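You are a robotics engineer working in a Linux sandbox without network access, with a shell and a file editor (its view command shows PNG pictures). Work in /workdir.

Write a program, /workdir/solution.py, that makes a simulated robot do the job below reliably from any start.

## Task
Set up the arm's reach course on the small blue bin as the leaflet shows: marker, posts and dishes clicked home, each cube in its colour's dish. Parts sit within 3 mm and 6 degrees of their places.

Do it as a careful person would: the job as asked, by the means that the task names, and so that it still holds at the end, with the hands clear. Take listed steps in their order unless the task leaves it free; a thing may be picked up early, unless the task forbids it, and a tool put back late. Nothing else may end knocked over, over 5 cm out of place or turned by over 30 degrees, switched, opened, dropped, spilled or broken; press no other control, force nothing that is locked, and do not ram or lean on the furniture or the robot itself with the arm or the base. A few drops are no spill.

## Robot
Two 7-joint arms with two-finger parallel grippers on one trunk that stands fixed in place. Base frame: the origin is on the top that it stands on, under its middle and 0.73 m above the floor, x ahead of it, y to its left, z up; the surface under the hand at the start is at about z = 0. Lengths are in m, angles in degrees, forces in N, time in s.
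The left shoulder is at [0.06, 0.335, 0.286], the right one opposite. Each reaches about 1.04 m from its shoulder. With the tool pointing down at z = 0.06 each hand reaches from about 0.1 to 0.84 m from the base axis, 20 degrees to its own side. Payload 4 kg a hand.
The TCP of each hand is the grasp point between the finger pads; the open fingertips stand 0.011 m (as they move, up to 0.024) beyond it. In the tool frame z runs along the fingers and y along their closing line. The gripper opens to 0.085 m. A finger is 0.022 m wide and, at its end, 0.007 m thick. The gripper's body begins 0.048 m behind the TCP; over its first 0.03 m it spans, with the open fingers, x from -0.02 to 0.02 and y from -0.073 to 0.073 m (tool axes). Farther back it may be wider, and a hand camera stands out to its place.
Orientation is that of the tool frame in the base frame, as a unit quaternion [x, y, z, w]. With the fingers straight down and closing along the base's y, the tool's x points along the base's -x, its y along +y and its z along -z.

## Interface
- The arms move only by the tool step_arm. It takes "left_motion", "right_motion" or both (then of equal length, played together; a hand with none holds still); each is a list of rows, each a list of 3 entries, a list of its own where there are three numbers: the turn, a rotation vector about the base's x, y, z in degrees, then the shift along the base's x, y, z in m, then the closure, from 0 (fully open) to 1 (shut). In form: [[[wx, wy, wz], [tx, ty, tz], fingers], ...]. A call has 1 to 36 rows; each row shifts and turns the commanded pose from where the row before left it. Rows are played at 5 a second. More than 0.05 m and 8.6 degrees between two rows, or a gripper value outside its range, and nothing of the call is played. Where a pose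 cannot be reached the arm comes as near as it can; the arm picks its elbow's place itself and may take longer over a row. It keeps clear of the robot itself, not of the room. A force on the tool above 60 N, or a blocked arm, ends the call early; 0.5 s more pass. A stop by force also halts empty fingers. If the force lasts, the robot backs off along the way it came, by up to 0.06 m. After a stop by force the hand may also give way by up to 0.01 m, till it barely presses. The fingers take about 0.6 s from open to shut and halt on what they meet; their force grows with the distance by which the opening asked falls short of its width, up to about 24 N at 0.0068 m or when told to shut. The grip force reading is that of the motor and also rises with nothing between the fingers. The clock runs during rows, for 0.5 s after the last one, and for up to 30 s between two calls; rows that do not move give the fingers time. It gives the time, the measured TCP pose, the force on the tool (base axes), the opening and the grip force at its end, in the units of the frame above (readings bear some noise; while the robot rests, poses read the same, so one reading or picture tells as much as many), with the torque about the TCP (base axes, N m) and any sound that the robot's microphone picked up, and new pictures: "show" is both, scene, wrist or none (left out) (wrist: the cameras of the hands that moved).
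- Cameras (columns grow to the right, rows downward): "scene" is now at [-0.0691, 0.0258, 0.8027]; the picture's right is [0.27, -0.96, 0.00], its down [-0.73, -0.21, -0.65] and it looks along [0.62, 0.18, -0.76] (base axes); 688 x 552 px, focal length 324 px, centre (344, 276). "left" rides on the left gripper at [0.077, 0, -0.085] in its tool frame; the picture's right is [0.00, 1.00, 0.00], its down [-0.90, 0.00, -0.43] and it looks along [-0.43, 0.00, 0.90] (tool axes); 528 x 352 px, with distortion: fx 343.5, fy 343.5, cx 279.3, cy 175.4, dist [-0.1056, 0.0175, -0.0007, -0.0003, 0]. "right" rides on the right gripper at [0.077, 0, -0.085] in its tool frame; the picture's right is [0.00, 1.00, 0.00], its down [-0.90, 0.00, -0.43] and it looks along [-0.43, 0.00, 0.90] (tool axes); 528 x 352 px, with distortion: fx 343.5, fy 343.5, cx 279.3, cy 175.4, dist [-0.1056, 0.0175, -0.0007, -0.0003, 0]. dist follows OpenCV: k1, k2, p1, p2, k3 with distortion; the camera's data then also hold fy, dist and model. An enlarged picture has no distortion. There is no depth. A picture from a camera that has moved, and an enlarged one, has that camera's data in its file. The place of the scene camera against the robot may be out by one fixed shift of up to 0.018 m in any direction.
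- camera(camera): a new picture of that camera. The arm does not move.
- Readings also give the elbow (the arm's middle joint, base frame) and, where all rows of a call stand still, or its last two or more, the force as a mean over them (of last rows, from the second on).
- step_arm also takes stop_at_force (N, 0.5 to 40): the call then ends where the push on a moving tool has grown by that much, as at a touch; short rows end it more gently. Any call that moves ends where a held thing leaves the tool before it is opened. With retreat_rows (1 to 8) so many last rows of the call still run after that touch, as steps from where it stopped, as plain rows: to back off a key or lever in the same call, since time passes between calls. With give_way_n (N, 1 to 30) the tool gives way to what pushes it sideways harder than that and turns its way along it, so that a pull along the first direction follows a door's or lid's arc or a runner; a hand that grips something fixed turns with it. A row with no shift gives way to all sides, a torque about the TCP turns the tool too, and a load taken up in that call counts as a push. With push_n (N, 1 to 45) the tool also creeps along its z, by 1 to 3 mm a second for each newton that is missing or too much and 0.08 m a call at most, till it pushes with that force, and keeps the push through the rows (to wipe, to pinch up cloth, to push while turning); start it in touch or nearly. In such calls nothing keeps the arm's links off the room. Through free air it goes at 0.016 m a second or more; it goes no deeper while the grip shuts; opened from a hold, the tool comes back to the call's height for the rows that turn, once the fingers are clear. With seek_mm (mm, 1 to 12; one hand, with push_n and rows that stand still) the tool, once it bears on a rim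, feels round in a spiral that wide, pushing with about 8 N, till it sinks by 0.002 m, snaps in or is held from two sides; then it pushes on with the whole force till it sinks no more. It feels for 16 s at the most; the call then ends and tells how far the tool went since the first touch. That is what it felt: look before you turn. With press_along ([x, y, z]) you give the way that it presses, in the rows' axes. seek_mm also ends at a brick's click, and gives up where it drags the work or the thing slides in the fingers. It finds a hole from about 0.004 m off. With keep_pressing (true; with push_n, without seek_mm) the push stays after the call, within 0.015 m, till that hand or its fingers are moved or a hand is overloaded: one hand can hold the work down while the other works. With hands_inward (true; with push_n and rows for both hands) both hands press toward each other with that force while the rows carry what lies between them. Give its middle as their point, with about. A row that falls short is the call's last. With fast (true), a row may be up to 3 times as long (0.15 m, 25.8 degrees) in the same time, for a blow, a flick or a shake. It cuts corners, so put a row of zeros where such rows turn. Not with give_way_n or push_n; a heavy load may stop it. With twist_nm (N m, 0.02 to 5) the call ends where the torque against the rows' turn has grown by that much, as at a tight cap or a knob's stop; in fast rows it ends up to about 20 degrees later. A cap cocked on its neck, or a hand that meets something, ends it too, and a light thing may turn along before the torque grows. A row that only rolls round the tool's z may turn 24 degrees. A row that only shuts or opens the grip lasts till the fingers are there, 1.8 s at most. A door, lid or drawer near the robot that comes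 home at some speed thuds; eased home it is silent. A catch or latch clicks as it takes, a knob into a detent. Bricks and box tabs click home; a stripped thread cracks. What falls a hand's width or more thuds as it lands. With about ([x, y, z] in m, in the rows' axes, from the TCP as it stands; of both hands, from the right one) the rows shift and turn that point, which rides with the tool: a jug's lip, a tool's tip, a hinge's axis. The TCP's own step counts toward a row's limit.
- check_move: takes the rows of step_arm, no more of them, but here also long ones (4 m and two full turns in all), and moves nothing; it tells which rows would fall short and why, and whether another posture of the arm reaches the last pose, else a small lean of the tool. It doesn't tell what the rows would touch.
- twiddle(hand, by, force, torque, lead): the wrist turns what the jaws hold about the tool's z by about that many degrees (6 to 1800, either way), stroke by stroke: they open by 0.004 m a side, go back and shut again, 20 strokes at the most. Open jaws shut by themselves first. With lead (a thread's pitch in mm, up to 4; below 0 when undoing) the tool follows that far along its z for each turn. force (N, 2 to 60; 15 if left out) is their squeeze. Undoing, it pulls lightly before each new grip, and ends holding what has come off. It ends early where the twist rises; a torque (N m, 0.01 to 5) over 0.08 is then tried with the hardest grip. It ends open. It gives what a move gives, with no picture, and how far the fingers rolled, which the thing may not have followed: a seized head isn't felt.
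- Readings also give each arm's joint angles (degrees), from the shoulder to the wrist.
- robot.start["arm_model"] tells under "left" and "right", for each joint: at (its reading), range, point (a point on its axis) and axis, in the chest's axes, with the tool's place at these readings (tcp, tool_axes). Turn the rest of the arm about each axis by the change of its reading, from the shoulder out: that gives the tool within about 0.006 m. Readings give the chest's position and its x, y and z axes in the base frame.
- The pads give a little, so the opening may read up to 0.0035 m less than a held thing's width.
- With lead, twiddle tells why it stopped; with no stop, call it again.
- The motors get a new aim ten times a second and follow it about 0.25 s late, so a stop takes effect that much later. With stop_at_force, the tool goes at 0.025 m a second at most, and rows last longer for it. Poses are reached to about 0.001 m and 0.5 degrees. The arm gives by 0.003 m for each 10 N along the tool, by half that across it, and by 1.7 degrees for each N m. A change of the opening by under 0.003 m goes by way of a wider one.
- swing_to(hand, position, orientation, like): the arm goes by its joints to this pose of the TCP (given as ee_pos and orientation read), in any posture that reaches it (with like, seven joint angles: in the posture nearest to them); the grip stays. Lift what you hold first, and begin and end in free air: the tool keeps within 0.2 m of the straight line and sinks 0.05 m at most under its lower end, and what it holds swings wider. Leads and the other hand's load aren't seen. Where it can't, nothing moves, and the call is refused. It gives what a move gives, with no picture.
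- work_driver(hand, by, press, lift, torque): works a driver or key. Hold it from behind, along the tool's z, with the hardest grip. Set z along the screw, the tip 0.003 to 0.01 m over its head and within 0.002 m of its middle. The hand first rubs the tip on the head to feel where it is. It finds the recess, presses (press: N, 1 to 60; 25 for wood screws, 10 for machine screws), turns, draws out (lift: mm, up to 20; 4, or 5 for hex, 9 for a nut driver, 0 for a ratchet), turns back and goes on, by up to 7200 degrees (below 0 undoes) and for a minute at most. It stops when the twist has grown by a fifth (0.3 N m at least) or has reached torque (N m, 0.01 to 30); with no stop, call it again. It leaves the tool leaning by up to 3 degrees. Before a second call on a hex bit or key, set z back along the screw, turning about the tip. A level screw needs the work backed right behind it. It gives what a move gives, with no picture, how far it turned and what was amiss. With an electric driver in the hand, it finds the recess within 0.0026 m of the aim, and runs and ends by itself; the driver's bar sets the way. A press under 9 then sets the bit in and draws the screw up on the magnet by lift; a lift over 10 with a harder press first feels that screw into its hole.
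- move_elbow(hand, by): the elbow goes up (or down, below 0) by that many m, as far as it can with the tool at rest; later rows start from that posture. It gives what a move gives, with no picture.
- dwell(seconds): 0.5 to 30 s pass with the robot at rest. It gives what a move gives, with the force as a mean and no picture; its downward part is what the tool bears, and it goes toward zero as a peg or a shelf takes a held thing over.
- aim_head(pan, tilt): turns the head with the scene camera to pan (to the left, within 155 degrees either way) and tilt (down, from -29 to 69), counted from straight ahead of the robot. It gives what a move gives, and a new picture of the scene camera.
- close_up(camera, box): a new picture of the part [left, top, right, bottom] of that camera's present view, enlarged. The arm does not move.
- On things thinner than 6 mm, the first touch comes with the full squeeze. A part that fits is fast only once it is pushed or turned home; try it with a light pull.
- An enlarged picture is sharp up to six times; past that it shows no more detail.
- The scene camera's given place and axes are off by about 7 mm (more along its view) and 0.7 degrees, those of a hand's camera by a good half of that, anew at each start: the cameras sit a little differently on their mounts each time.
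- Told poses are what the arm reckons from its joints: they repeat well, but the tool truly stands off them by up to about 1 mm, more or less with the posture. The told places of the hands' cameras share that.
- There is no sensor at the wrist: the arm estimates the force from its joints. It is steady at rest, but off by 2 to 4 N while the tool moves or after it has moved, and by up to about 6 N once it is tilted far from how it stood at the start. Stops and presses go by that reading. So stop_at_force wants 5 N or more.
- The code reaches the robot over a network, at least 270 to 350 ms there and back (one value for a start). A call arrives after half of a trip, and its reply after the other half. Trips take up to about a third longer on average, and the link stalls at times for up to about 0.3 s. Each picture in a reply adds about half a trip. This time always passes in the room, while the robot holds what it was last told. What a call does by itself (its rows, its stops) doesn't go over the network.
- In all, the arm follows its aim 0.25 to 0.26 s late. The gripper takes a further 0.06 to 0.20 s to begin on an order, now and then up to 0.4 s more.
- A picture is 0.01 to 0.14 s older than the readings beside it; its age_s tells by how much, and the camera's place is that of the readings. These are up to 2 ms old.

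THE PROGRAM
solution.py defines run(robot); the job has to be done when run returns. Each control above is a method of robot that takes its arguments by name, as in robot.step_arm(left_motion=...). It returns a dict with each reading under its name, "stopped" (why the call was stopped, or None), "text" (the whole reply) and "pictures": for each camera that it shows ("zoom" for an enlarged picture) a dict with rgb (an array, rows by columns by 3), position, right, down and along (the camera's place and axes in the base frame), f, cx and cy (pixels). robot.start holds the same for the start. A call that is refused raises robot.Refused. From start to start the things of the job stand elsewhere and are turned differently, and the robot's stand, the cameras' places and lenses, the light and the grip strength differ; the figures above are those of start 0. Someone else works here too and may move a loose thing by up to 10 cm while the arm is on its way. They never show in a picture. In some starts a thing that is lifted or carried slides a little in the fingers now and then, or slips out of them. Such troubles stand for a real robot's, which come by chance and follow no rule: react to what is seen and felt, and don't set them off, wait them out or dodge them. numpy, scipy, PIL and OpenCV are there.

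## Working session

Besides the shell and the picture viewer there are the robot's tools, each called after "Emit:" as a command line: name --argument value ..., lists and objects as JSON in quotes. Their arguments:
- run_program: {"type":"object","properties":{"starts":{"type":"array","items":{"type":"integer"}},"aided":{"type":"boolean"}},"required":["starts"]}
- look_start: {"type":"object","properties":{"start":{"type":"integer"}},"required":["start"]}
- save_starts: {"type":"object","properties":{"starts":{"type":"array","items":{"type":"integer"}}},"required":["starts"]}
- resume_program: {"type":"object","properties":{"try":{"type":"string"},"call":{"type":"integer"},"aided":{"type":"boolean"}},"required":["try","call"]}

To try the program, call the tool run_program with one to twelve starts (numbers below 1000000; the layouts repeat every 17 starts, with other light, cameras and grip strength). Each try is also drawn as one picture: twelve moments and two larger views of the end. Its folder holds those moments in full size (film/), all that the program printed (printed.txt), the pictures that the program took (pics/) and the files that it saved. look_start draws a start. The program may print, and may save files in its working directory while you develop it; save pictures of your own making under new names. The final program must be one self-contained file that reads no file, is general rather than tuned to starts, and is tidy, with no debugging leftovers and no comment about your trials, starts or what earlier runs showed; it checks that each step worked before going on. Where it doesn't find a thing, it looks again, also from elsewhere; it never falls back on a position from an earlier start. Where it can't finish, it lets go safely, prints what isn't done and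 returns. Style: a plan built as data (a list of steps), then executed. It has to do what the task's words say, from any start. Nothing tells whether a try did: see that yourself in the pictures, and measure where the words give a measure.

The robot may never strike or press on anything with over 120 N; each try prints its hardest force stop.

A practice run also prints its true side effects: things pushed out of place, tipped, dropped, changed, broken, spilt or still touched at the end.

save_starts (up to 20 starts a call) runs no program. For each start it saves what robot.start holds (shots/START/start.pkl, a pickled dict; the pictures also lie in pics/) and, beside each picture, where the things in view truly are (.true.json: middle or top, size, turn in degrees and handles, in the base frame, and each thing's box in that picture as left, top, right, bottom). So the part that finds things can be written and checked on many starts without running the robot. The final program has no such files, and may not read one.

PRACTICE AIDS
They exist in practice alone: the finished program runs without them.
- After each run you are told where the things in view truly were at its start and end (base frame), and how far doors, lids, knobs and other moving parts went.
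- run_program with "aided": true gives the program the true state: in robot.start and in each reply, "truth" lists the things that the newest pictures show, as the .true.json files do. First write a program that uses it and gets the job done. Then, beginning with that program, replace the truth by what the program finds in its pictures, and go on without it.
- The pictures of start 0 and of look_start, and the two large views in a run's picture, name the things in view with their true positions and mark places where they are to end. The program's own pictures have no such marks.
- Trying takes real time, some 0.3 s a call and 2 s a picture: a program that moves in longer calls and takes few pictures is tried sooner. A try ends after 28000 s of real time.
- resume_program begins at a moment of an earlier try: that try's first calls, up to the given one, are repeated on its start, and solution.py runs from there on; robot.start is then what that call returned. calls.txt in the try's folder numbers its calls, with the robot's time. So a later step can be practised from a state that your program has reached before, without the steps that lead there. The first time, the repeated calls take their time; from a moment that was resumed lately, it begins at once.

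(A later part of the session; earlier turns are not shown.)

View /workdir/runs/002_start1/pics/000_scene.png

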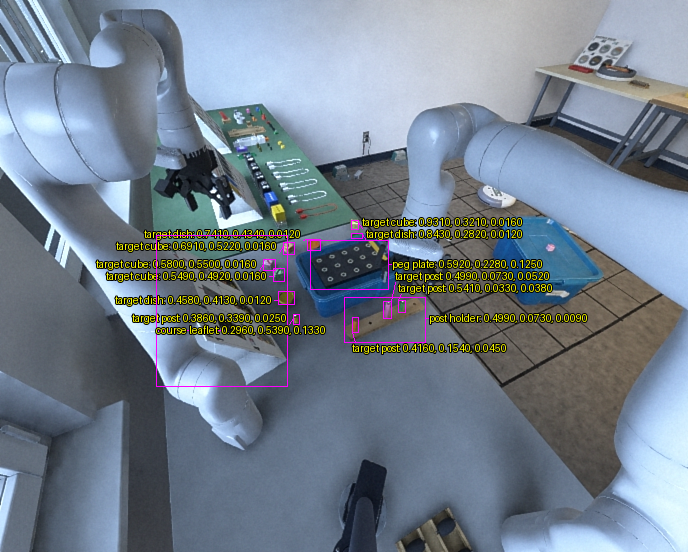

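```bash
cd /workdir; cat > /tmp/tab.py <<'E'
import json,pickle
for s in range(17):
    th={}
    for c in ['scene','left','right']:
        for t in json.load(open(f'shots/{s}/pics/000_{c}.true.json'))['things']:
            th[(t['name'],tuple(t['centre']))]=t
    d=pickle.load(open(f'shots/{s}/start.pkl','rb'))
    print('== start',s,d['left_ee_pos'],d['right_ee_pos'],d['head pan, tilt'],d['chest position'])
    for k in sorted(th):
        t=th[k]; print('  ',t['name'],t['centre'],t['size'],t['yaw'],t['tilt'],t['foot_top_z'],{kk:v for kk,v in t.items() if kk not in('name','centre','size','yaw','tilt','foot_top_z','box')} or '')
E
python3 /tmp/tab.py
```

```text
== start 0 [0.3785, 0.5, 0.3802] [0.369, 0.0729, 0.3352] [15.9, 49.5] [-0.0, -0.0, 0.2857]
   course leaflet [0.309, 0.498, 0.133] [0.42, 0.193, 0.265] 34.0 0 [0.0, 0.265] 
   peg plate [0.592, 0.228, 0.125] [0.132, 0.238, 0.016] 45.0 0 [0.117, 0.133] 
   post holder [0.416, 0.147, 0.009] [0.048, 0.28, 0.018] 40.0 0 [0.0, 0.018] 
   start marker [0.436, 0.002, 0.015] [0.032, 0.032, 0.03] -75.0 0 [0.0, 0.03] 
   target cube [0.49, 0.429, 0.016] [0.031, 0.031, 0.031] 125.0 0 [0.0, 0.031] 
   target cube [0.541, 0.49, 0.016] [0.031, 0.031, 0.031] 64.0 0 [0.0, 0.031] 
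   target cube [0.882, 0.341, 0.016] [0.031, 0.031, 0.031] 38.0 0 [0.0, 0.031] 
   target cube [0.921, 0.282, 0.016] [0.031, 0.031, 0.031] -104.0 0 [0.0, 0.031] 
   target dish [0.603, 0.435, 0.012] [0.053, 0.053, 0.024] -131.0 0 [0.0, 0.024] 
   target dish [0.696, 0.479, 0.012] [0.053, 0.053, 0.024] -50.0 0 [0.0, 0.024] 
   target dish [0.769, 0.373, 0.012] [0.053, 0.053, 0.024] 23.0 0 [0.0, 0.024] 
   target dish [0.825, 0.267, 0.012] [0.053, 0.053, 0.024] 123.0 0 [0.0, 0.024] 
   target post [0.342, 0.236, 0.045] [0.015, 0.015, 0.078] 40.0 0 [0.006, 0.084] 
   target post [0.416, 0.147, 0.052] [0.015, 0.015, 0.092] 40.0 0 [0.006, 0.098] 
   target post [0.453, 0.102, 0.038] [0.015, 0.015, 0.064] 40.0 0 [0.006, 0.07] 
   target post [0.599, 0.035, 0.025] [0.015, 0.015, 0.05] -118.0 0 [0.0, 0.05] 
== start 1 [0.3679, 0.5075, 0.4083] [0.3749, 0.0342, 0.3351] [19.4, 47.7] [-0.0, 0.0, 0.2857]
   course leaflet [0.296, 0.539, 0.133] [0.42, 0.193, 0.265] 56.0 0 [0.0, 0.265] 
   peg plate [0.592, 0.228, 0.125] [0.132, 0.238, 0.016] 45.0 0 [0.117, 0.133] 
   post holder [0.499, 0.073, 0.009] [0.048, 0.28, 0.018] 46.0 0 [0.0, 0.018] 
   start marker [0.7, 0.039, 0.015] [0.032, 0.032, 0.03] -62.0 0 [0.0, 0.03] 
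   target cube [0.549, 0.492, 0.016] [0.031, 0.031, 0.031] -139.0 0 [0.0, 0.031] 
   target cube [0.58, 0.55, 0.016] [0.031, 0.031, 0.031] -89.0 0 [0.0, 0.031] 
   target cube [0.691, 0.522, 0.016] [0.031, 0.031, 0.031] 72.0 0 [0.0, 0.031] 
   target cube [0.931, 0.321, 0.016] [0.031, 0.031, 0.031] -72.0 0 [0.0, 0.031] 
   target dish [0.458, 0.413, 0.012] [0.053, 0.053, 0.024] 144.0 0 [0.0, 0.024] 
   target dish [0.677, 0.373, 0.012] [0.053, 0.053, 0.024] 47.0 0 [0.0, 0.024] 
   target dish [0.741, 0.434, 0.012] [0.053, 0.053, 0.024] 146.0 0 [0.0, 0.024] 
   target dish [0.843, 0.282, 0.012] [0.053, 0.053, 0.024] -119.0 0 [0.0, 0.024] 
   target post [0.386, 0.339, 0.025] [0.015, 0.015, 0.05] -109.0 0 [0.0, 0.05] 
   target post [0.416, 0.154, 0.045] [0.015, 0.015, 0.078] 46.0 0 [0.006, 0.084] 
   target post [0.499, 0.073, 0.052] [0.015, 0.015, 0.092] 46.0 0 [0.006, 0.098] 
   target post [0.541, 0.033, 0.038] [0.015, 0.015, 0.064] 46.0 0 [0.006, 0.07] 
== start 2 [0.3373, 0.4262, 0.4469] [0.3752, 0.0301, 0.4457] [16.7, 48.6] [-0.0001, -0.0001, 0.2858]
   course leaflet [0.333, 0.585, 0.133] [0.42, 0.193, 0.265] 37.0 0 [0.0, 0.265] 
   peg plate [0.592, 0.228, 0.125] [0.132, 0.238, 0.016] 45.0 0 [0.117, 0.133] 
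   small bin lid [0.59, 0.23, 0.119] [0.221, 0.351, 0.018] 45.0 0 [0.11, 0.128] 
   start marker [0.41, 0.038, 0.015] [0.032, 0.032, 0.03] -32.0 0 [0.0, 0.03] 
   target cube [0.536, 0.556, 0.016] [0.031, 0.031, 0.031] 5.0 0 [0.0, 0.031] 
   target cube [0.748, 0.446, 0.016] [0.031, 0.031, 0.031] 92.0 0 [0.0, 0.031] 
   target cube [0.855, 0.366, 0.016] [0.031, 0.031, 0.031] -77.0 0 [0.0, 0.031] 
   target cube [0.891, 0.312, 0.016] [0.031, 0.031, 0.031] -115.0 0 [0.0, 0.031] 
   target dish [0.597, 0.51, 0.012] [0.053, 0.053, 0.024] 11.0 0 [0.0, 0.024] 
   target dish [0.667, 0.387, 0.012] [0.053, 0.053, 0.024] 14.0 0 [0.0, 0.024] 
   target dish [0.773, 0.335, 0.012] [0.053, 0.053, 0.024] -164.0 0 [0.0, 0.024] 
   target dish [0.837, 0.26, 0.012] [0.053, 0.053, 0.024] 74.0 0 [0.0, 0.024] 
   target post [0.388, 0.216, 0.045] [0.015, 0.015, 0.078] 40.0 0 [0.006, 0.084] 
   target post [0.462, 0.128, 0.052] [0.015, 0.015, 0.092] 40.0 0 [0.006, 0.098] 
   target post [0.484, -0.005, 0.025] [0.015, 0.015, 0.05] -101.0 0 [0.0, 0.05] 
   target post [0.5, 0.083, 0.038] [0.015, 0.015, 0.064] 40.0 0 [0.006, 0.07] 
== start 3 [0.3647, 0.5618, 0.4106] [0.3753, 0.0259, 0.3347] [23.2, 68.8] [-0.0001, 0.0, 0.2856]
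   peg plate [0.258, 0.08, 0.125] [0.132, 0.238, 0.016] 90.0 0 [0.117, 0.133] 
   small bin [0.255, 0.08, 0.063] [0.214, 0.348, 0.126] 90.0 0 [0.0, 0.126] 
   small bin lid [0.255, 0.08, 0.119] [0.221, 0.351, 0.018] 90.0 0 [0.11, 0.128] 
   start marker [0.117, -0.18, 0.015] [0.032, 0.032, 0.03] -49.0 0 [0.0, 0.03] 
   target cube [0.02, 0.136, 0.016] [0.031, 0.031, 0.031] 114.0 0 [0.0, 0.031] 
   target cube [0.09, 0.223, 0.016] [0.031, 0.031, 0.031] 173.0 0 [0.0, 0.031] 
   target cube [0.292, 0.337, 0.016] [0.031, 0.031, 0.031] -112.0 0 [0.0, 0.031] 
   target cube [0.376, 0.312, 0.016] [0.031, 0.031, 0.031] -13.0 0 [0.0, 0.031] 
   target dish [0.175, 0.367, 0.012] [0.053, 0.053, 0.024] -145.0 0 [0.0, 0.024] 
   target dish [0.193, 0.268, 0.012] [0.053, 0.053, 0.024] 114.0 0 [0.0, 0.024] 
   target dish [0.366, 0.232, 0.012] [0.053, 0.053, 0.024] 84.0 0 [0.0, 0.024] 
   target dish [0.462, 0.286, 0.012] [0.053, 0.053, 0.024] 92.0 0 [0.0, 0.024] 
   target post [0.107, -0.117, 0.025] [0.015, 0.015, 0.05] 33.0 0 [0.0, 0.05] 
   target post [0.181, -0.109, 0.045] [0.015, 0.015, 0.078] 91.0 0 [0.006, 0.084] 
   target post [0.297, -0.106, 0.052] [0.015, 0.015, 0.092] 91.0 0 [0.006, 0.098] 
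   target post [0.355, -0.105, 0.038] [0.015, 0.015, 0.064] 91.0 0 [0.006, 0.07] 
== start 4 [0.3988, 0.4839, 0.3645] [0.3732, -0.3351, 0.3645] [15.2, 53.4] [0.0, -0.0002, 0.2859]
   course leaflet [0.325, 0.542, 0.133] [0.42, 0.193, 0.265] 60.0 0 [0.0, 0.265] 
   peg plate [0.592, 0.228, 0.125] [0.132, 0.238, 0.016] 45.0 0 [0.117, 0.133] 
   small bin lid [0.59, 0.23, 0.119] [0.221, 0.351, 0.018] 45.0 0 [0.11, 0.128] 
   start marker [0.558, 0.052, 0.015] [0.032, 0.032, 0.03] 134.0 0 [0.0, 0.03] 
   target cube [0.653, 0.573, 0.016] [0.031, 0.031, 0.031] 71.0 0 [0.0, 0.031] 
   target cube [0.673, 0.368, 0.016] [0.031, 0.031, 0.031] -138.0 0 [0.0, 0.031] 
   target cube [0.729, 0.492, 0.016] [0.031, 0.031, 0.031] 21.0 0 [0.0, 0.031] 
   target cube [0.9, 0.291, 0.016] [0.031, 0.031, 0.031] 169.0 0 [0.0, 0.031] 
   target dish [0.639, 0.477, 0.012] [0.053, 0.053, 0.024] 116.0 0 [0.0, 0.024] 
   target dish [0.723, 0.406, 0.012] [0.053, 0.053, 0.024] -46.0 0 [0.0, 0.024] 
   target dish [0.793, 0.353, 0.012] [0.053, 0.053, 0.024] 128.0 0 [0.0, 0.024] 
   target dish [0.826, 0.243, 0.012] [0.053, 0.053, 0.024] -73.0 0 [0.0, 0.024] 
   target post [0.377, 0.136, 0.045] [0.015, 0.015, 0.078] 44.0 0 [0.006, 0.084] 
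   target post [0.418, -0.054, 0.025] [0.015, 0.015, 0.05] -82.0 0 [0.0, 0.05] 
   target post [0.457, 0.052, 0.052] [0.015, 0.015, 0.092] 44.0 0 [0.006, 0.098] 
   target post [0.497, 0.01, 0.038] [0.015, 0.015, 0.064] 44.0 0 [0.006, 0.07] 
== start 5 [0.3667, 0.4016, 0.4233] [0.3736, -0.3346, 0.3902] [23.6, 45.5] [0.0, -0.0001, 0.2858]
   course leaflet [0.296, 0.49, 0.133] [0.42, 0.193, 0.265] 46.0 0 [0.0, 0.265] 
   peg plate [0.592, 0.228, 0.125] [0.132, 0.238, 0.016] 45.0 0 [0.117, 0.133] 
   small bin lid [0.59, 0.23, 0.119] [0.221, 0.351, 0.018] 45.0 0 [0.11, 0.128] 
   start marker [0.518, 0.004, 0.015] [0.032, 0.032, 0.03] 68.0 0 [0.0, 0.03] 
   target cube [0.462, 0.452, 0.016] [0.031, 0.031, 0.031] -86.0 0 [0.0, 0.031] 
   target cube [0.651, 0.425, 0.016] [0.031, 0.031, 0.031] 179.0 0 [0.0, 0.031] 
   target cube [0.845, 0.269, 0.016] [0.031, 0.031, 0.031] -70.0 0 [0.0, 0.031] 
   target cube [0.866, 0.335, 0.016] [0.031, 0.031, 0.031] 77.0 0 [0.0, 0.031] 
   target dish [0.584, 0.483, 0.012] [0.053, 0.053, 0.024] -107.0 0 [0.0, 0.024] 
   target dish [0.724, 0.381, 0.012] [0.053, 0.053, 0.024] -13.0 0 [0.0, 0.024] 
   target dish [0.755, 0.501, 0.012] [0.053, 0.053, 0.024] 17.0 0 [0.0, 0.024] 
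   target dish [0.76, 0.28, 0.012] [0.053, 0.053, 0.024] 34.0 0 [0.0, 0.024] 
   target post [0.321, 0.267, 0.045] [0.015, 0.015, 0.078] 39.0 0 [0.006, 0.084] 
   target post [0.394, 0.177, 0.052] [0.015, 0.015, 0.092] 39.0 0 [0.006, 0.098] 
   target post [0.43, 0.132, 0.038] [0.015, 0.015, 0.064] 39.0 0 [0.006, 0.07] 
   target post [0.599, -0.018, 0.025] [0.015, 0.015, 0.05] -89.0 0 [0.0, 0.05] 
== start 6 [0.4522, 0.5089, 0.3579] [0.3758, 0.02, 0.3897] [13.4, 48.6] [-0.0, -0.0001, 0.2858]
   course leaflet [0.306, 0.512, 0.133] [0.42, 0.193, 0.265] 45.0 0 [0.0, 0.265] 
   peg plate [0.592, 0.228, 0.125] [0.132, 0.238, 0.016] 45.0 0 [0.117, 0.133] 
   post holder [0.452, 0.085, 0.009] [0.048, 0.28, 0.018] 42.0 0 [0.0, 0.018] 
   start marker [0.513, -0.093, 0.015] [0.032, 0.032, 0.03] 5.0 0 [0.0, 0.03] 
   target cube [0.699, 0.472, 0.016] [0.031, 0.031, 0.031] -118.0 0 [0.0, 0.031] 
   target cube [0.729, 0.424, 0.016] [0.031, 0.031, 0.031] -144.0 0 [0.0, 0.031] 
   target cube [0.839, 0.318, 0.016] [0.031, 0.031, 0.031] -78.0 0 [0.0, 0.031] 
   target cube [0.887, 0.351, 0.016] [0.031, 0.031, 0.031] 127.0 0 [0.0, 0.031] 
   target dish [0.579, 0.514, 0.012] [0.053, 0.053, 0.024] -1.0 0 [0.0, 0.024] 
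   target dish [0.62, 0.601, 0.012] [0.053, 0.053, 0.024] -103.0 0 [0.0, 0.024] 
   target dish [0.63, 0.43, 0.012] [0.053, 0.053, 0.024] -67.0 0 [0.0, 0.024] 
   target dish [0.717, 0.349, 0.012] [0.053, 0.053, 0.024] 139.0 0 [0.0, 0.024] 
   target post [0.356, 0.273, 0.025] [0.015, 0.015, 0.05] 16.0 0 [0.0, 0.05] 
   target post [0.375, 0.171, 0.045] [0.015, 0.015, 0.078] 42.0 0 [0.006, 0.084] 
   target post [0.452, 0.085, 0.052] [0.015, 0.015, 0.092] 42.0 0 [0.006, 0.098] 
   target post [0.491, 0.042, 0.038] [0.015, 0.015, 0.064] 42.0 0 [0.006, 0.07] 
== start 7 [0.319, 0.3321, 0.4457] [0.3691, 0.0719, 0.3351] [25.8, 54.3] [-0.0002, 0.0003, 0.2856]
   peg plate [0.522, 0.298, 0.125] [0.132, 0.238, 0.016] 45.0 0 [0.117, 0.133] 
   post holder [0.406, 0.201, 0.009] [0.048, 0.28, 0.018] 45.0 0 [0.0, 0.018] 
   small bin [0.52, 0.301, 0.063] [0.214, 0.348, 0.126] 45.0 0 [0.0, 0.126] 
   small bin lid [0.52, 0.301, 0.119] [0.221, 0.351, 0.018] 45.0 0 [0.11, 0.128] 
   start marker [0.192, 0.17, 0.015] [0.032, 0.032, 0.03] -177.0 0 [0.0, 0.03] 
   target cube [0.575, 0.67, 0.016] [0.031, 0.031, 0.031] -175.0 0 [0.0, 0.031] 
   target cube [0.635, 0.571, 0.016] [0.031, 0.031, 0.031] -28.0 0 [0.0, 0.031] 
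   target cube [0.809, 0.404, 0.016] [0.031, 0.031, 0.031] -122.0 0 [0.0, 0.031] 
   target dish [0.538, 0.56, 0.012] [0.053, 0.053, 0.024] -47.0 0 [0.0, 0.024] 
   target dish [0.657, 0.474, 0.012] [0.053, 0.053, 0.024] 140.0 0 [0.0, 0.024] 
   target dish [0.715, 0.342, 0.012] [0.053, 0.053, 0.024] 52.0 0 [0.0, 0.024] 
   target dish [0.812, 0.294, 0.012] [0.053, 0.053, 0.024] -13.0 0 [0.0, 0.024] 
   target post [0.324, 0.283, 0.045] [0.015, 0.015, 0.078] 45.0 0 [0.006, 0.084] 
   target post [0.329, 0.433, 0.025] [0.015, 0.015, 0.05] -43.0 0 [0.0, 0.05] 
   target post [0.406, 0.201, 0.052] [0.015, 0.015, 0.092] 45.0 0 [0.006, 0.098] 
   target post [0.447, 0.16, 0.038] [0.015, 0.015, 0.064] 45.0 0 [0.006, 0.07] 
== start 8 [0.3382, 0.4253, 0.461] [0.3728, 0.0556, 0.3351] [13.1, 50.9] [0.0001, 0.0002, 0.286]
   peg plate [0.592, 0.228, 0.125] [0.132, 0.238, 0.016] 45.0 0 [0.117, 0.133] 
   post holder [0.423, 0.032, 0.009] [0.048, 0.28, 0.018] 60.0 0 [0.0, 0.018] 
   small bin lid [0.59, 0.23, 0.119] [0.221, 0.351, 0.018] 45.0 0 [0.11, 0.128] 
   start marker [0.395, 0.201, 0.015] [0.032, 0.032, 0.03] -32.0 0 [0.0, 0.03] 
   target cube [0.614, 0.424, 0.016] [0.031, 0.031, 0.031] 127.0 0 [0.0, 0.031] 
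   target cube [0.661, 0.48, 0.016] [0.031, 0.031, 0.031] -68.0 0 [0.0, 0.031] 
   target cube [0.759, 0.435, 0.016] [0.031, 0.031, 0.031] 72.0 0 [0.0, 0.031] 
   target cube [0.861, 0.379, 0.016] [0.031, 0.031, 0.031] 134.0 0 [0.0, 0.031] 
   target dish [0.687, 0.391, 0.012] [0.053, 0.053, 0.024] -82.0 0 [0.0, 0.024] 
   target dish [0.718, 0.515, 0.012] [0.053, 0.053, 0.024] -46.0 0 [0.0, 0.024] 
   target dish [0.788, 0.358, 0.012] [0.053, 0.053, 0.024] 69.0 0 [0.0, 0.024] 
   target dish [0.82, 0.228, 0.012] [0.053, 0.053, 0.024] 66.0 0 [0.0, 0.024] 
   target post [0.323, 0.091, 0.045] [0.015, 0.015, 0.078] 60.0 0 [0.006, 0.084] 
   target post [0.386, 0.331, 0.025] [0.015, 0.015, 0.05] 0.0 0 [0.0, 0.05] 
   target post [0.423, 0.032, 0.052] [0.015, 0.015, 0.092] 60.0 0 [0.006, 0.098] 
   target post [0.473, 0.003, 0.038] [0.015, 0.015, 0.064] 60.0 0 [0.006, 0.07] 
== start 9 [0.4157, 0.5427, 0.3821] [0.3688, 0.075, 0.3347] [18.4, 50.0] [0.0, 0.0, 0.2859]
   peg plate [0.557, 0.263, 0.125] [0.132, 0.238, 0.016] 45.0 0 [0.117, 0.133] 
   post holder [0.393, 0.171, 0.009] [0.048, 0.28, 0.018] 43.0 0 [0.0, 0.018] 
   small bin lid [0.555, 0.265, 0.119] [0.221, 0.351, 0.018] 45.0 0 [0.11, 0.128] 
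   start marker [0.528, 0.055, 0.015] [0.032, 0.032, 0.03] -120.0 0 [0.0, 0.03] 
   target cube [0.496, 0.53, 0.016] [0.031, 0.031, 0.031] 26.0 0 [0.0, 0.031] 
   target cube [0.555, 0.562, 0.016] [0.031, 0.031, 0.031] 54.0 0 [0.0, 0.031] 
   target cube [0.612, 0.618, 0.016] [0.031, 0.031, 0.031] 42.0 0 [0.0, 0.031] 
   target cube [0.868, 0.376, 0.016] [0.031, 0.031, 0.031] 16.0 0 [0.0, 0.031] 
   target dish [0.655, 0.437, 0.012] [0.053, 0.053, 0.024] -16.0 0 [0.0, 0.024] 
   target dish [0.73, 0.365, 0.012] [0.053, 0.053, 0.024] 149.0 0 [0.0, 0.024] 
   target dish [0.75, 0.473, 0.012] [0.053, 0.053, 0.024] 44.0 0 [0.0, 0.024] 
   target dish [0.824, 0.308, 0.012] [0.053, 0.053, 0.024] -107.0 0 [0.0, 0.024] 
   target post [0.314, 0.257, 0.045] [0.015, 0.015, 0.078] 43.0 0 [0.006, 0.084] 
   target post [0.371, 0.072, 0.025] [0.015, 0.015, 0.05] -110.0 0 [0.0, 0.05] 
   target post [0.393, 0.171, 0.052] [0.015, 0.015, 0.092] 43.0 0 [0.006, 0.098] 
   target post [0.432, 0.129, 0.038] [0.015, 0.015, 0.064] 43.0 0 [0.006, 0.07] 
== start 10 [0.383, 0.538, 0.3759] [0.3763, 0.0041, 0.3353] [35.2, 57.8] [-0.0001, 0.0, 0.2858]
   course leaflet [0.207, 0.597, 0.133] [0.42, 0.193, 0.265] 59.0 0 [0.0, 0.265] 
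   peg plate [0.522, 0.298, 0.125] [0.132, 0.238, 0.016] 45.0 0 [0.117, 0.133] 
   post holder [0.404, 0.16, 0.009] [0.048, 0.28, 0.018] 39.0 0 [0.0, 0.018] 
   start marker [0.439, 0.032, 0.016] [0.032, 0.032, 0.03] 130.0 90 [-0.003, 0.035] 
   target cube [0.517, 0.674, 0.016] [0.031, 0.031, 0.031] 0.0 0 [0.0, 0.031] 
   target cube [0.676, 0.476, 0.016] [0.031, 0.031, 0.031] 131.0 0 [0.0, 0.031] 
   target cube [0.728, 0.514, 0.016] [0.031, 0.031, 0.031] 151.0 0 [0.0, 0.031] 
   target cube [0.788, 0.49, 0.016] [0.031, 0.031, 0.031] -87.0 0 [0.0, 0.031] 
   target dish [0.432, 0.552, 0.012] [0.053, 0.053, 0.024] 30.0 0 [0.0, 0.024] 
   target dish [0.606, 0.512, 0.012] [0.053, 0.053, 0.024] 145.0 0 [0.0, 0.024] 
   target dish [0.703, 0.377, 0.012] [0.053, 0.053, 0.024] 66.0 0 [0.0, 0.024] 
   target dish [0.8, 0.402, 0.012] [0.053, 0.053, 0.024] -42.0 0 [0.0, 0.024] 
   target post [0.332, 0.251, 0.045] [0.015, 0.015, 0.078] 39.0 0 [0.006, 0.084] 
   target post [0.371, 0.103, 0.025] [0.015, 0.015, 0.05] -127.0 0 [0.0, 0.05] 
   target post [0.404, 0.16, 0.052] [0.015, 0.015, 0.092] 39.0 0 [0.006, 0.098] 
   target post [0.44, 0.114, 0.038] [0.015, 0.015, 0.064] 39.0 0 [0.006, 0.07] 
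== start 11 [0.3298, 0.4323, 0.4273] [0.3755, 0.0215, 0.3643] [29.0, 51.5] [-0.0, 0.0001, 0.286]
   course leaflet [0.363, 0.568, 0.133] [0.42, 0.193, 0.265] 30.0 0 [0.0, 0.265] 
   peg plate [0.592, 0.228, 0.125] [0.132, 0.238, 0.016] 45.0 0 [0.117, 0.133] 
   post holder [0.414, 0.149, 0.009] [0.048, 0.28, 0.018] 35.0 0 [0.0, 0.018] 
   start marker [0.254, 0.291, 0.015] [0.032, 0.032, 0.03] -133.0 0 [0.0, 0.03] 
   target cube [0.572, 0.476, 0.016] [0.031, 0.031, 0.031] -172.0 0 [0.0, 0.031] 
   target cube [0.694, 0.53, 0.016] [0.031, 0.031, 0.031] 137.0 0 [0.0, 0.031] 
   target cube [0.838, 0.379, 0.016] [0.031, 0.031, 0.031] 118.0 0 [0.0, 0.031] 
   target cube [0.895, 0.275, 0.016] [0.031, 0.031, 0.031] -130.0 0 [0.0, 0.031] 
   target dish [0.631, 0.433, 0.012] [0.053, 0.053, 0.024] 155.0 0 [0.0, 0.024] 
   target dish [0.734, 0.418, 0.012] [0.053, 0.053, 0.024] 38.0 0 [0.0, 0.024] 
   target dish [0.735, 0.307, 0.012] [0.053, 0.053, 0.024] 49.0 0 [0.0, 0.024] 
   target dish [0.809, 0.268, 0.012] [0.053, 0.053, 0.024] 131.0 0 [0.0, 0.024] 
   target post [0.347, 0.244, 0.045] [0.015, 0.015, 0.078] 35.0 0 [0.006, 0.084] 
   target post [0.414, 0.149, 0.052] [0.015, 0.015, 0.092] 35.0 0 [0.006, 0.098] 
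   target post [0.432, 0.386, 0.025] [0.015, 0.015, 0.05] -156.0 0 [0.0, 0.05] 
   target post [0.447, 0.102, 0.038] [0.015, 0.015, 0.064] 35.0 0 [0.006, 0.07] 
== start 12 [0.3455, 0.4595, 0.4057] [0.369, 0.0741, 0.3348] [16.2, 51.4] [0.0, -0.0, 0.2859]
   course leaflet [0.327, 0.561, 0.133] [0.42, 0.193, 0.265] 43.0 0 [0.0, 0.265] 
   peg plate [0.592, 0.228, 0.125] [0.132, 0.238, 0.016] 45.0 0 [0.117, 0.133] 
   post holder [0.442, 0.153, 0.009] [0.048, 0.28, 0.018] 42.0 0 [0.0, 0.018] 
   start marker [0.363, -0.05, 0.015] [0.032, 0.032, 0.03] -174.0 0 [0.0, 0.03] 
   target cube [0.636, 0.541, 0.016] [0.031, 0.031, 0.031] 66.0 0 [0.0, 0.031] 
   target cube [0.682, 0.618, 0.016] [0.031, 0.031, 0.031] 16.0 0 [0.0, 0.031] 
   target cube [0.703, 0.497, 0.016] [0.031, 0.031, 0.031] -143.0 0 [0.0, 0.031] 
   target cube [0.838, 0.315, 0.016] [0.031, 0.031, 0.031] 175.0 0 [0.0, 0.031] 
   target dish [0.547, 0.522, 0.012] [0.053, 0.053, 0.024] -61.0 0 [0.0, 0.024] 
   target dish [0.623, 0.434, 0.012] [0.053, 0.053, 0.024] -143.0 0 [0.0, 0.024] 
   target dish [0.716, 0.324, 0.012] [0.053, 0.053, 0.024] -129.0 0 [0.0, 0.024] 
   target dish [0.754, 0.449, 0.012] [0.053, 0.053, 0.024] -59.0 0 [0.0, 0.024] 
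   target post [0.364, 0.239, 0.045] [0.015, 0.015, 0.078] 42.0 0 [0.006, 0.084] 
   target post [0.442, 0.153, 0.052] [0.015, 0.015, 0.092] 42.0 0 [0.006, 0.098] 
   target post [0.48, 0.11, 0.038] [0.015, 0.015, 0.064] 42.0 0 [0.006, 0.07] 
   target post [0.578, 0.034, 0.025] [0.015, 0.015, 0.05] -162.0 0 [0.0, 0.05] 
== start 13 [0.4262, 0.4603, 0.3568] [0.3748, 0.0324, 0.3352] [16.9, 50.7] [0.0, -0.0001, 0.2859]
   course leaflet [0.381, 0.566, 0.133] [0.42, 0.193, 0.265] 44.0 0 [0.0, 0.265] 
   peg plate [0.592, 0.228, 0.125] [0.132, 0.238, 0.016] 45.0 0 [0.117, 0.133] 
   post holder [0.439, 0.092, 0.009] [0.048, 0.28, 0.018] 47.0 0 [0.0, 0.018] 
   start marker [0.373, -0.007, 0.015] [0.032, 0.032, 0.03] -109.0 0 [0.0, 0.03] 
   target cube [0.573, 0.558, 0.016] [0.031, 0.031, 0.031] 31.0 0 [0.0, 0.031] 
   target cube [0.667, 0.376, 0.016] [0.031, 0.031, 0.031] -172.0 0 [0.0, 0.031] 
   target cube [0.71, 0.541, 0.016] [0.031, 0.031, 0.031] -86.0 0 [0.0, 0.031] 
   target cube [0.766, 0.264, 0.016] [0.031, 0.031, 0.031] 143.0 0 [0.0, 0.031] 
   target dish [0.473, 0.432, 0.012] [0.053, 0.053, 0.024] -165.0 0 [0.0, 0.024] 
   target dish [0.661, 0.486, 0.012] [0.053, 0.053, 0.024] -148.0 0 [0.0, 0.024] 
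   target dish [0.72, 0.433, 0.012] [0.053, 0.053, 0.024] 58.0 0 [0.0, 0.024] 
   target dish [0.879, 0.39, 0.012] [0.053, 0.053, 0.024] 116.0 0 [0.0, 0.024] 
   target post [0.355, 0.171, 0.045] [0.015, 0.015, 0.078] 47.0 0 [0.006, 0.084] 
   target post [0.436, 0.185, 0.025] [0.015, 0.015, 0.05] -81.0 0 [0.0, 0.05] 
   target post [0.439, 0.092, 0.052] [0.015, 0.015, 0.092] 47.0 0 [0.006, 0.098] 
   target post [0.482, 0.052, 0.038] [0.015, 0.015, 0.064] 47.0 0 [0.006, 0.07] 
== start 14 [0.3081, 0.3413, 0.4165] [0.3753, 0.0241, 0.3353] [35.3, 58.5] [-0.0001, -0.0001, 0.2858]
   peg plate [0.592, 0.228, 0.125] [0.132, 0.238, 0.016] 45.0 0 [0.117, 0.133] 
   post holder [0.396, 0.173, 0.009] [0.048, 0.28, 0.018] 37.0 0 [0.0, 0.018] 
   small bin [0.59, 0.23, 0.063] [0.214, 0.348, 0.126] 45.0 0 [0.0, 0.126] 
   small bin lid [0.59, 0.23, 0.119] [0.221, 0.351, 0.018] 45.0 0 [0.11, 0.128] 
   start marker [0.474, 0.011, 0.016] [0.032, 0.032, 0.03] -86.0 90 [-0.006, 0.038] 
   target cube [0.597, 0.454, 0.016] [0.031, 0.031, 0.031] 78.0 0 [0.0, 0.031] 
   target cube [0.779, 0.29, 0.016] [0.031, 0.031, 0.031] -116.0 0 [0.0, 0.031] 
   target cube [0.861, 0.377, 0.016] [0.031, 0.031, 0.031] -103.0 0 [0.0, 0.031] 
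   target dish [0.491, 0.461, 0.012] [0.053, 0.053, 0.024] -125.0 0 [0.0, 0.024] 
   target dish [0.715, 0.356, 0.012] [0.053, 0.053, 0.024] -153.0 0 [0.0, 0.024] 
   target dish [0.774, 0.409, 0.012] [0.053, 0.053, 0.024] 51.0 0 [0.0, 0.024] 
   target dish [0.881, 0.268, 0.012] [0.053, 0.053, 0.024] 118.0 0 [0.0, 0.024] 
   target post [0.326, 0.266, 0.045] [0.015, 0.015, 0.078] 37.0 0 [0.006, 0.084] 
   target post [0.396, 0.173, 0.052] [0.015, 0.015, 0.092] 37.0 0 [0.006, 0.098] 
   target post [0.431, 0.127, 0.038] [0.015, 0.015, 0.064] 37.0 0 [0.006, 0.07] 
   target post [0.531, -0.003, 0.007] [0.015, 0.015, 0.05] -128.0 90 [-0.001, 0.016] 
== start 15 [0.4471, 0.4397, 0.3623] [0.3736, 0.0465, 0.3348] [20.2, 49.0] [0.0, -0.0, 0.2858]
   course leaflet [0.339, 0.571, 0.133] [0.42, 0.193, 0.265] 44.0 0 [0.0, 0.265] 
   peg plate [0.592, 0.228, 0.125] [0.132, 0.238, 0.016] 45.0 0 [0.117, 0.133] 
   post holder [0.453, 0.071, 0.009] [0.048, 0.28, 0.018] 45.0 0 [0.0, 0.018] 
   start marker [0.555, 0.056, 0.015] [0.032, 0.032, 0.03] 131.0 0 [0.0, 0.03] 
   target cube [0.639, 0.47, 0.016] [0.031, 0.031, 0.031] -67.0 0 [0.0, 0.031] 
   target cube [0.652, 0.541, 0.016] [0.031, 0.031, 0.031] 22.0 0 [0.0, 0.031] 
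   target cube [0.804, 0.35, 0.016] [0.031, 0.031, 0.031] 2.0 0 [0.0, 0.031] 
   target cube [0.905, 0.327, 0.016] [0.031, 0.031, 0.031] -173.0 0 [0.0, 0.031] 
   target dish [0.501, 0.495, 0.012] [0.053, 0.053, 0.024] -176.0 0 [0.0, 0.024] 
   target dish [0.698, 0.411, 0.012] [0.053, 0.053, 0.024] 57.0 0 [0.0, 0.024] 
   target dish [0.729, 0.331, 0.012] [0.053, 0.053, 0.024] 42.0 0 [0.0, 0.024] 
   target dish [0.848, 0.251, 0.012] [0.053, 0.053, 0.024] 94.0 0 [0.0, 0.024] 
   target post [0.333, 0.251, 0.025] [0.015, 0.015, 0.05] 96.0 0 [0.0, 0.05] 
   target post [0.371, 0.153, 0.045] [0.015, 0.015, 0.078] 45.0 0 [0.006, 0.084] 
   target post [0.453, 0.071, 0.052] [0.015, 0.015, 0.092] 45.0 0 [0.006, 0.098] 
   target post [0.494, 0.03, 0.038] [0.015, 0.015, 0.064] 45.0 0 [0.006, 0.07] 
== start 16 [0.3986, 0.4842, 0.3763] [0.3748, 0.0327, 0.3351] [22.8, 52.8] [-0.0, 0.0003, 0.2857]
   peg plate [0.522, 0.298, 0.125] [0.132, 0.238, 0.016] 45.0 0 [0.117, 0.133] 
   post holder [0.449, 0.142, 0.009] [0.048, 0.28, 0.018] 39.0 0 [0.0, 0.018] 
   small bin lid [0.52, 0.301, 0.119] [0.221, 0.351, 0.018] 45.0 0 [0.11, 0.128] 
   start marker [0.749, 0.221, 0.015] [0.032, 0.032, 0.03] -16.0 0 [0.0, 0.03] 
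   target cube [0.662, 0.506, 0.016] [0.031, 0.031, 0.031] 48.0 0 [0.0, 0.031] 
   target cube [0.676, 0.342, 0.016] [0.031, 0.031, 0.031] 126.0 0 [0.0, 0.031] 
   target cube [0.708, 0.46, 0.016] [0.031, 0.031, 0.031] -124.0 0 [0.0, 0.031] 
   target cube [0.822, 0.415, 0.016] [0.031, 0.031, 0.031] -5.0 0 [0.0, 0.031] 
   target dish [0.543, 0.557, 0.012] [0.053, 0.053, 0.024] 31.0 0 [0.0, 0.024] 
   target dish [0.61, 0.448, 0.012] [0.053, 0.053, 0.024] 35.0 0 [0.0, 0.024] 
   target dish [0.67, 0.59, 0.012] [0.053, 0.053, 0.024] -29.0 0 [0.0, 0.024] 
   target dish [0.754, 0.367, 0.012] [0.053, 0.053, 0.024] -54.0 0 [0.0, 0.024] 
   target post [0.255, 0.287, 0.025] [0.015, 0.015, 0.05] 160.0 0 [0.0, 0.05] 
   target post [0.376, 0.232, 0.045] [0.015, 0.015, 0.078] 39.0 0 [0.006, 0.084] 
   target post [0.449, 0.142, 0.052] [0.015, 0.015, 0.092] 39.0 0 [0.006, 0.098] 
   target post [0.486, 0.097, 0.038] [0.015, 0.015, 0.064] 39.0 0 [0.006, 0.07] 
```

```bash
cd /workdir; mkdir -p view; cat > /tmp/mont.py <<'E'
import pickle,cv2,numpy as np,sys
def mont(ims,cols):
    h=max(i.shape[0] for i in ims);w=max(i.shape[1] for i in ims)
    rows=(len(ims)+cols-1)//cols
    M=np.zeros((rows*h,cols*w,3),np.uint8)
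    for k,i in enumerate(ims):
        M[k//cols*h:k//cols*h+i.shape[0],k%cols*w:k%cols*w+i.shape[1]]=i
    return M
if __name__=='__main__':
  for name,ss in (('a',range(0,6)),('b',range(6,12)),('c',range(12,17))):
    ims=[]
    for s in ss:
        d=pickle.load(open(f'shots/{s}/start.pkl','rb'))
        im=d['pictures']['scene']['rgb'][:,:,::-1].copy()
        cv2.putText(im,str(s),(5,25),0,1,(0,0,255),2)
        ims.append(im)
    cv2.imwrite(f'view/scenes_{name}.png',mont(ims,3))
E
python3 /tmp/mont.py; mkdir -p tools; cp /tmp/mont.py tools/mont.py
```

```text
(no output)
```

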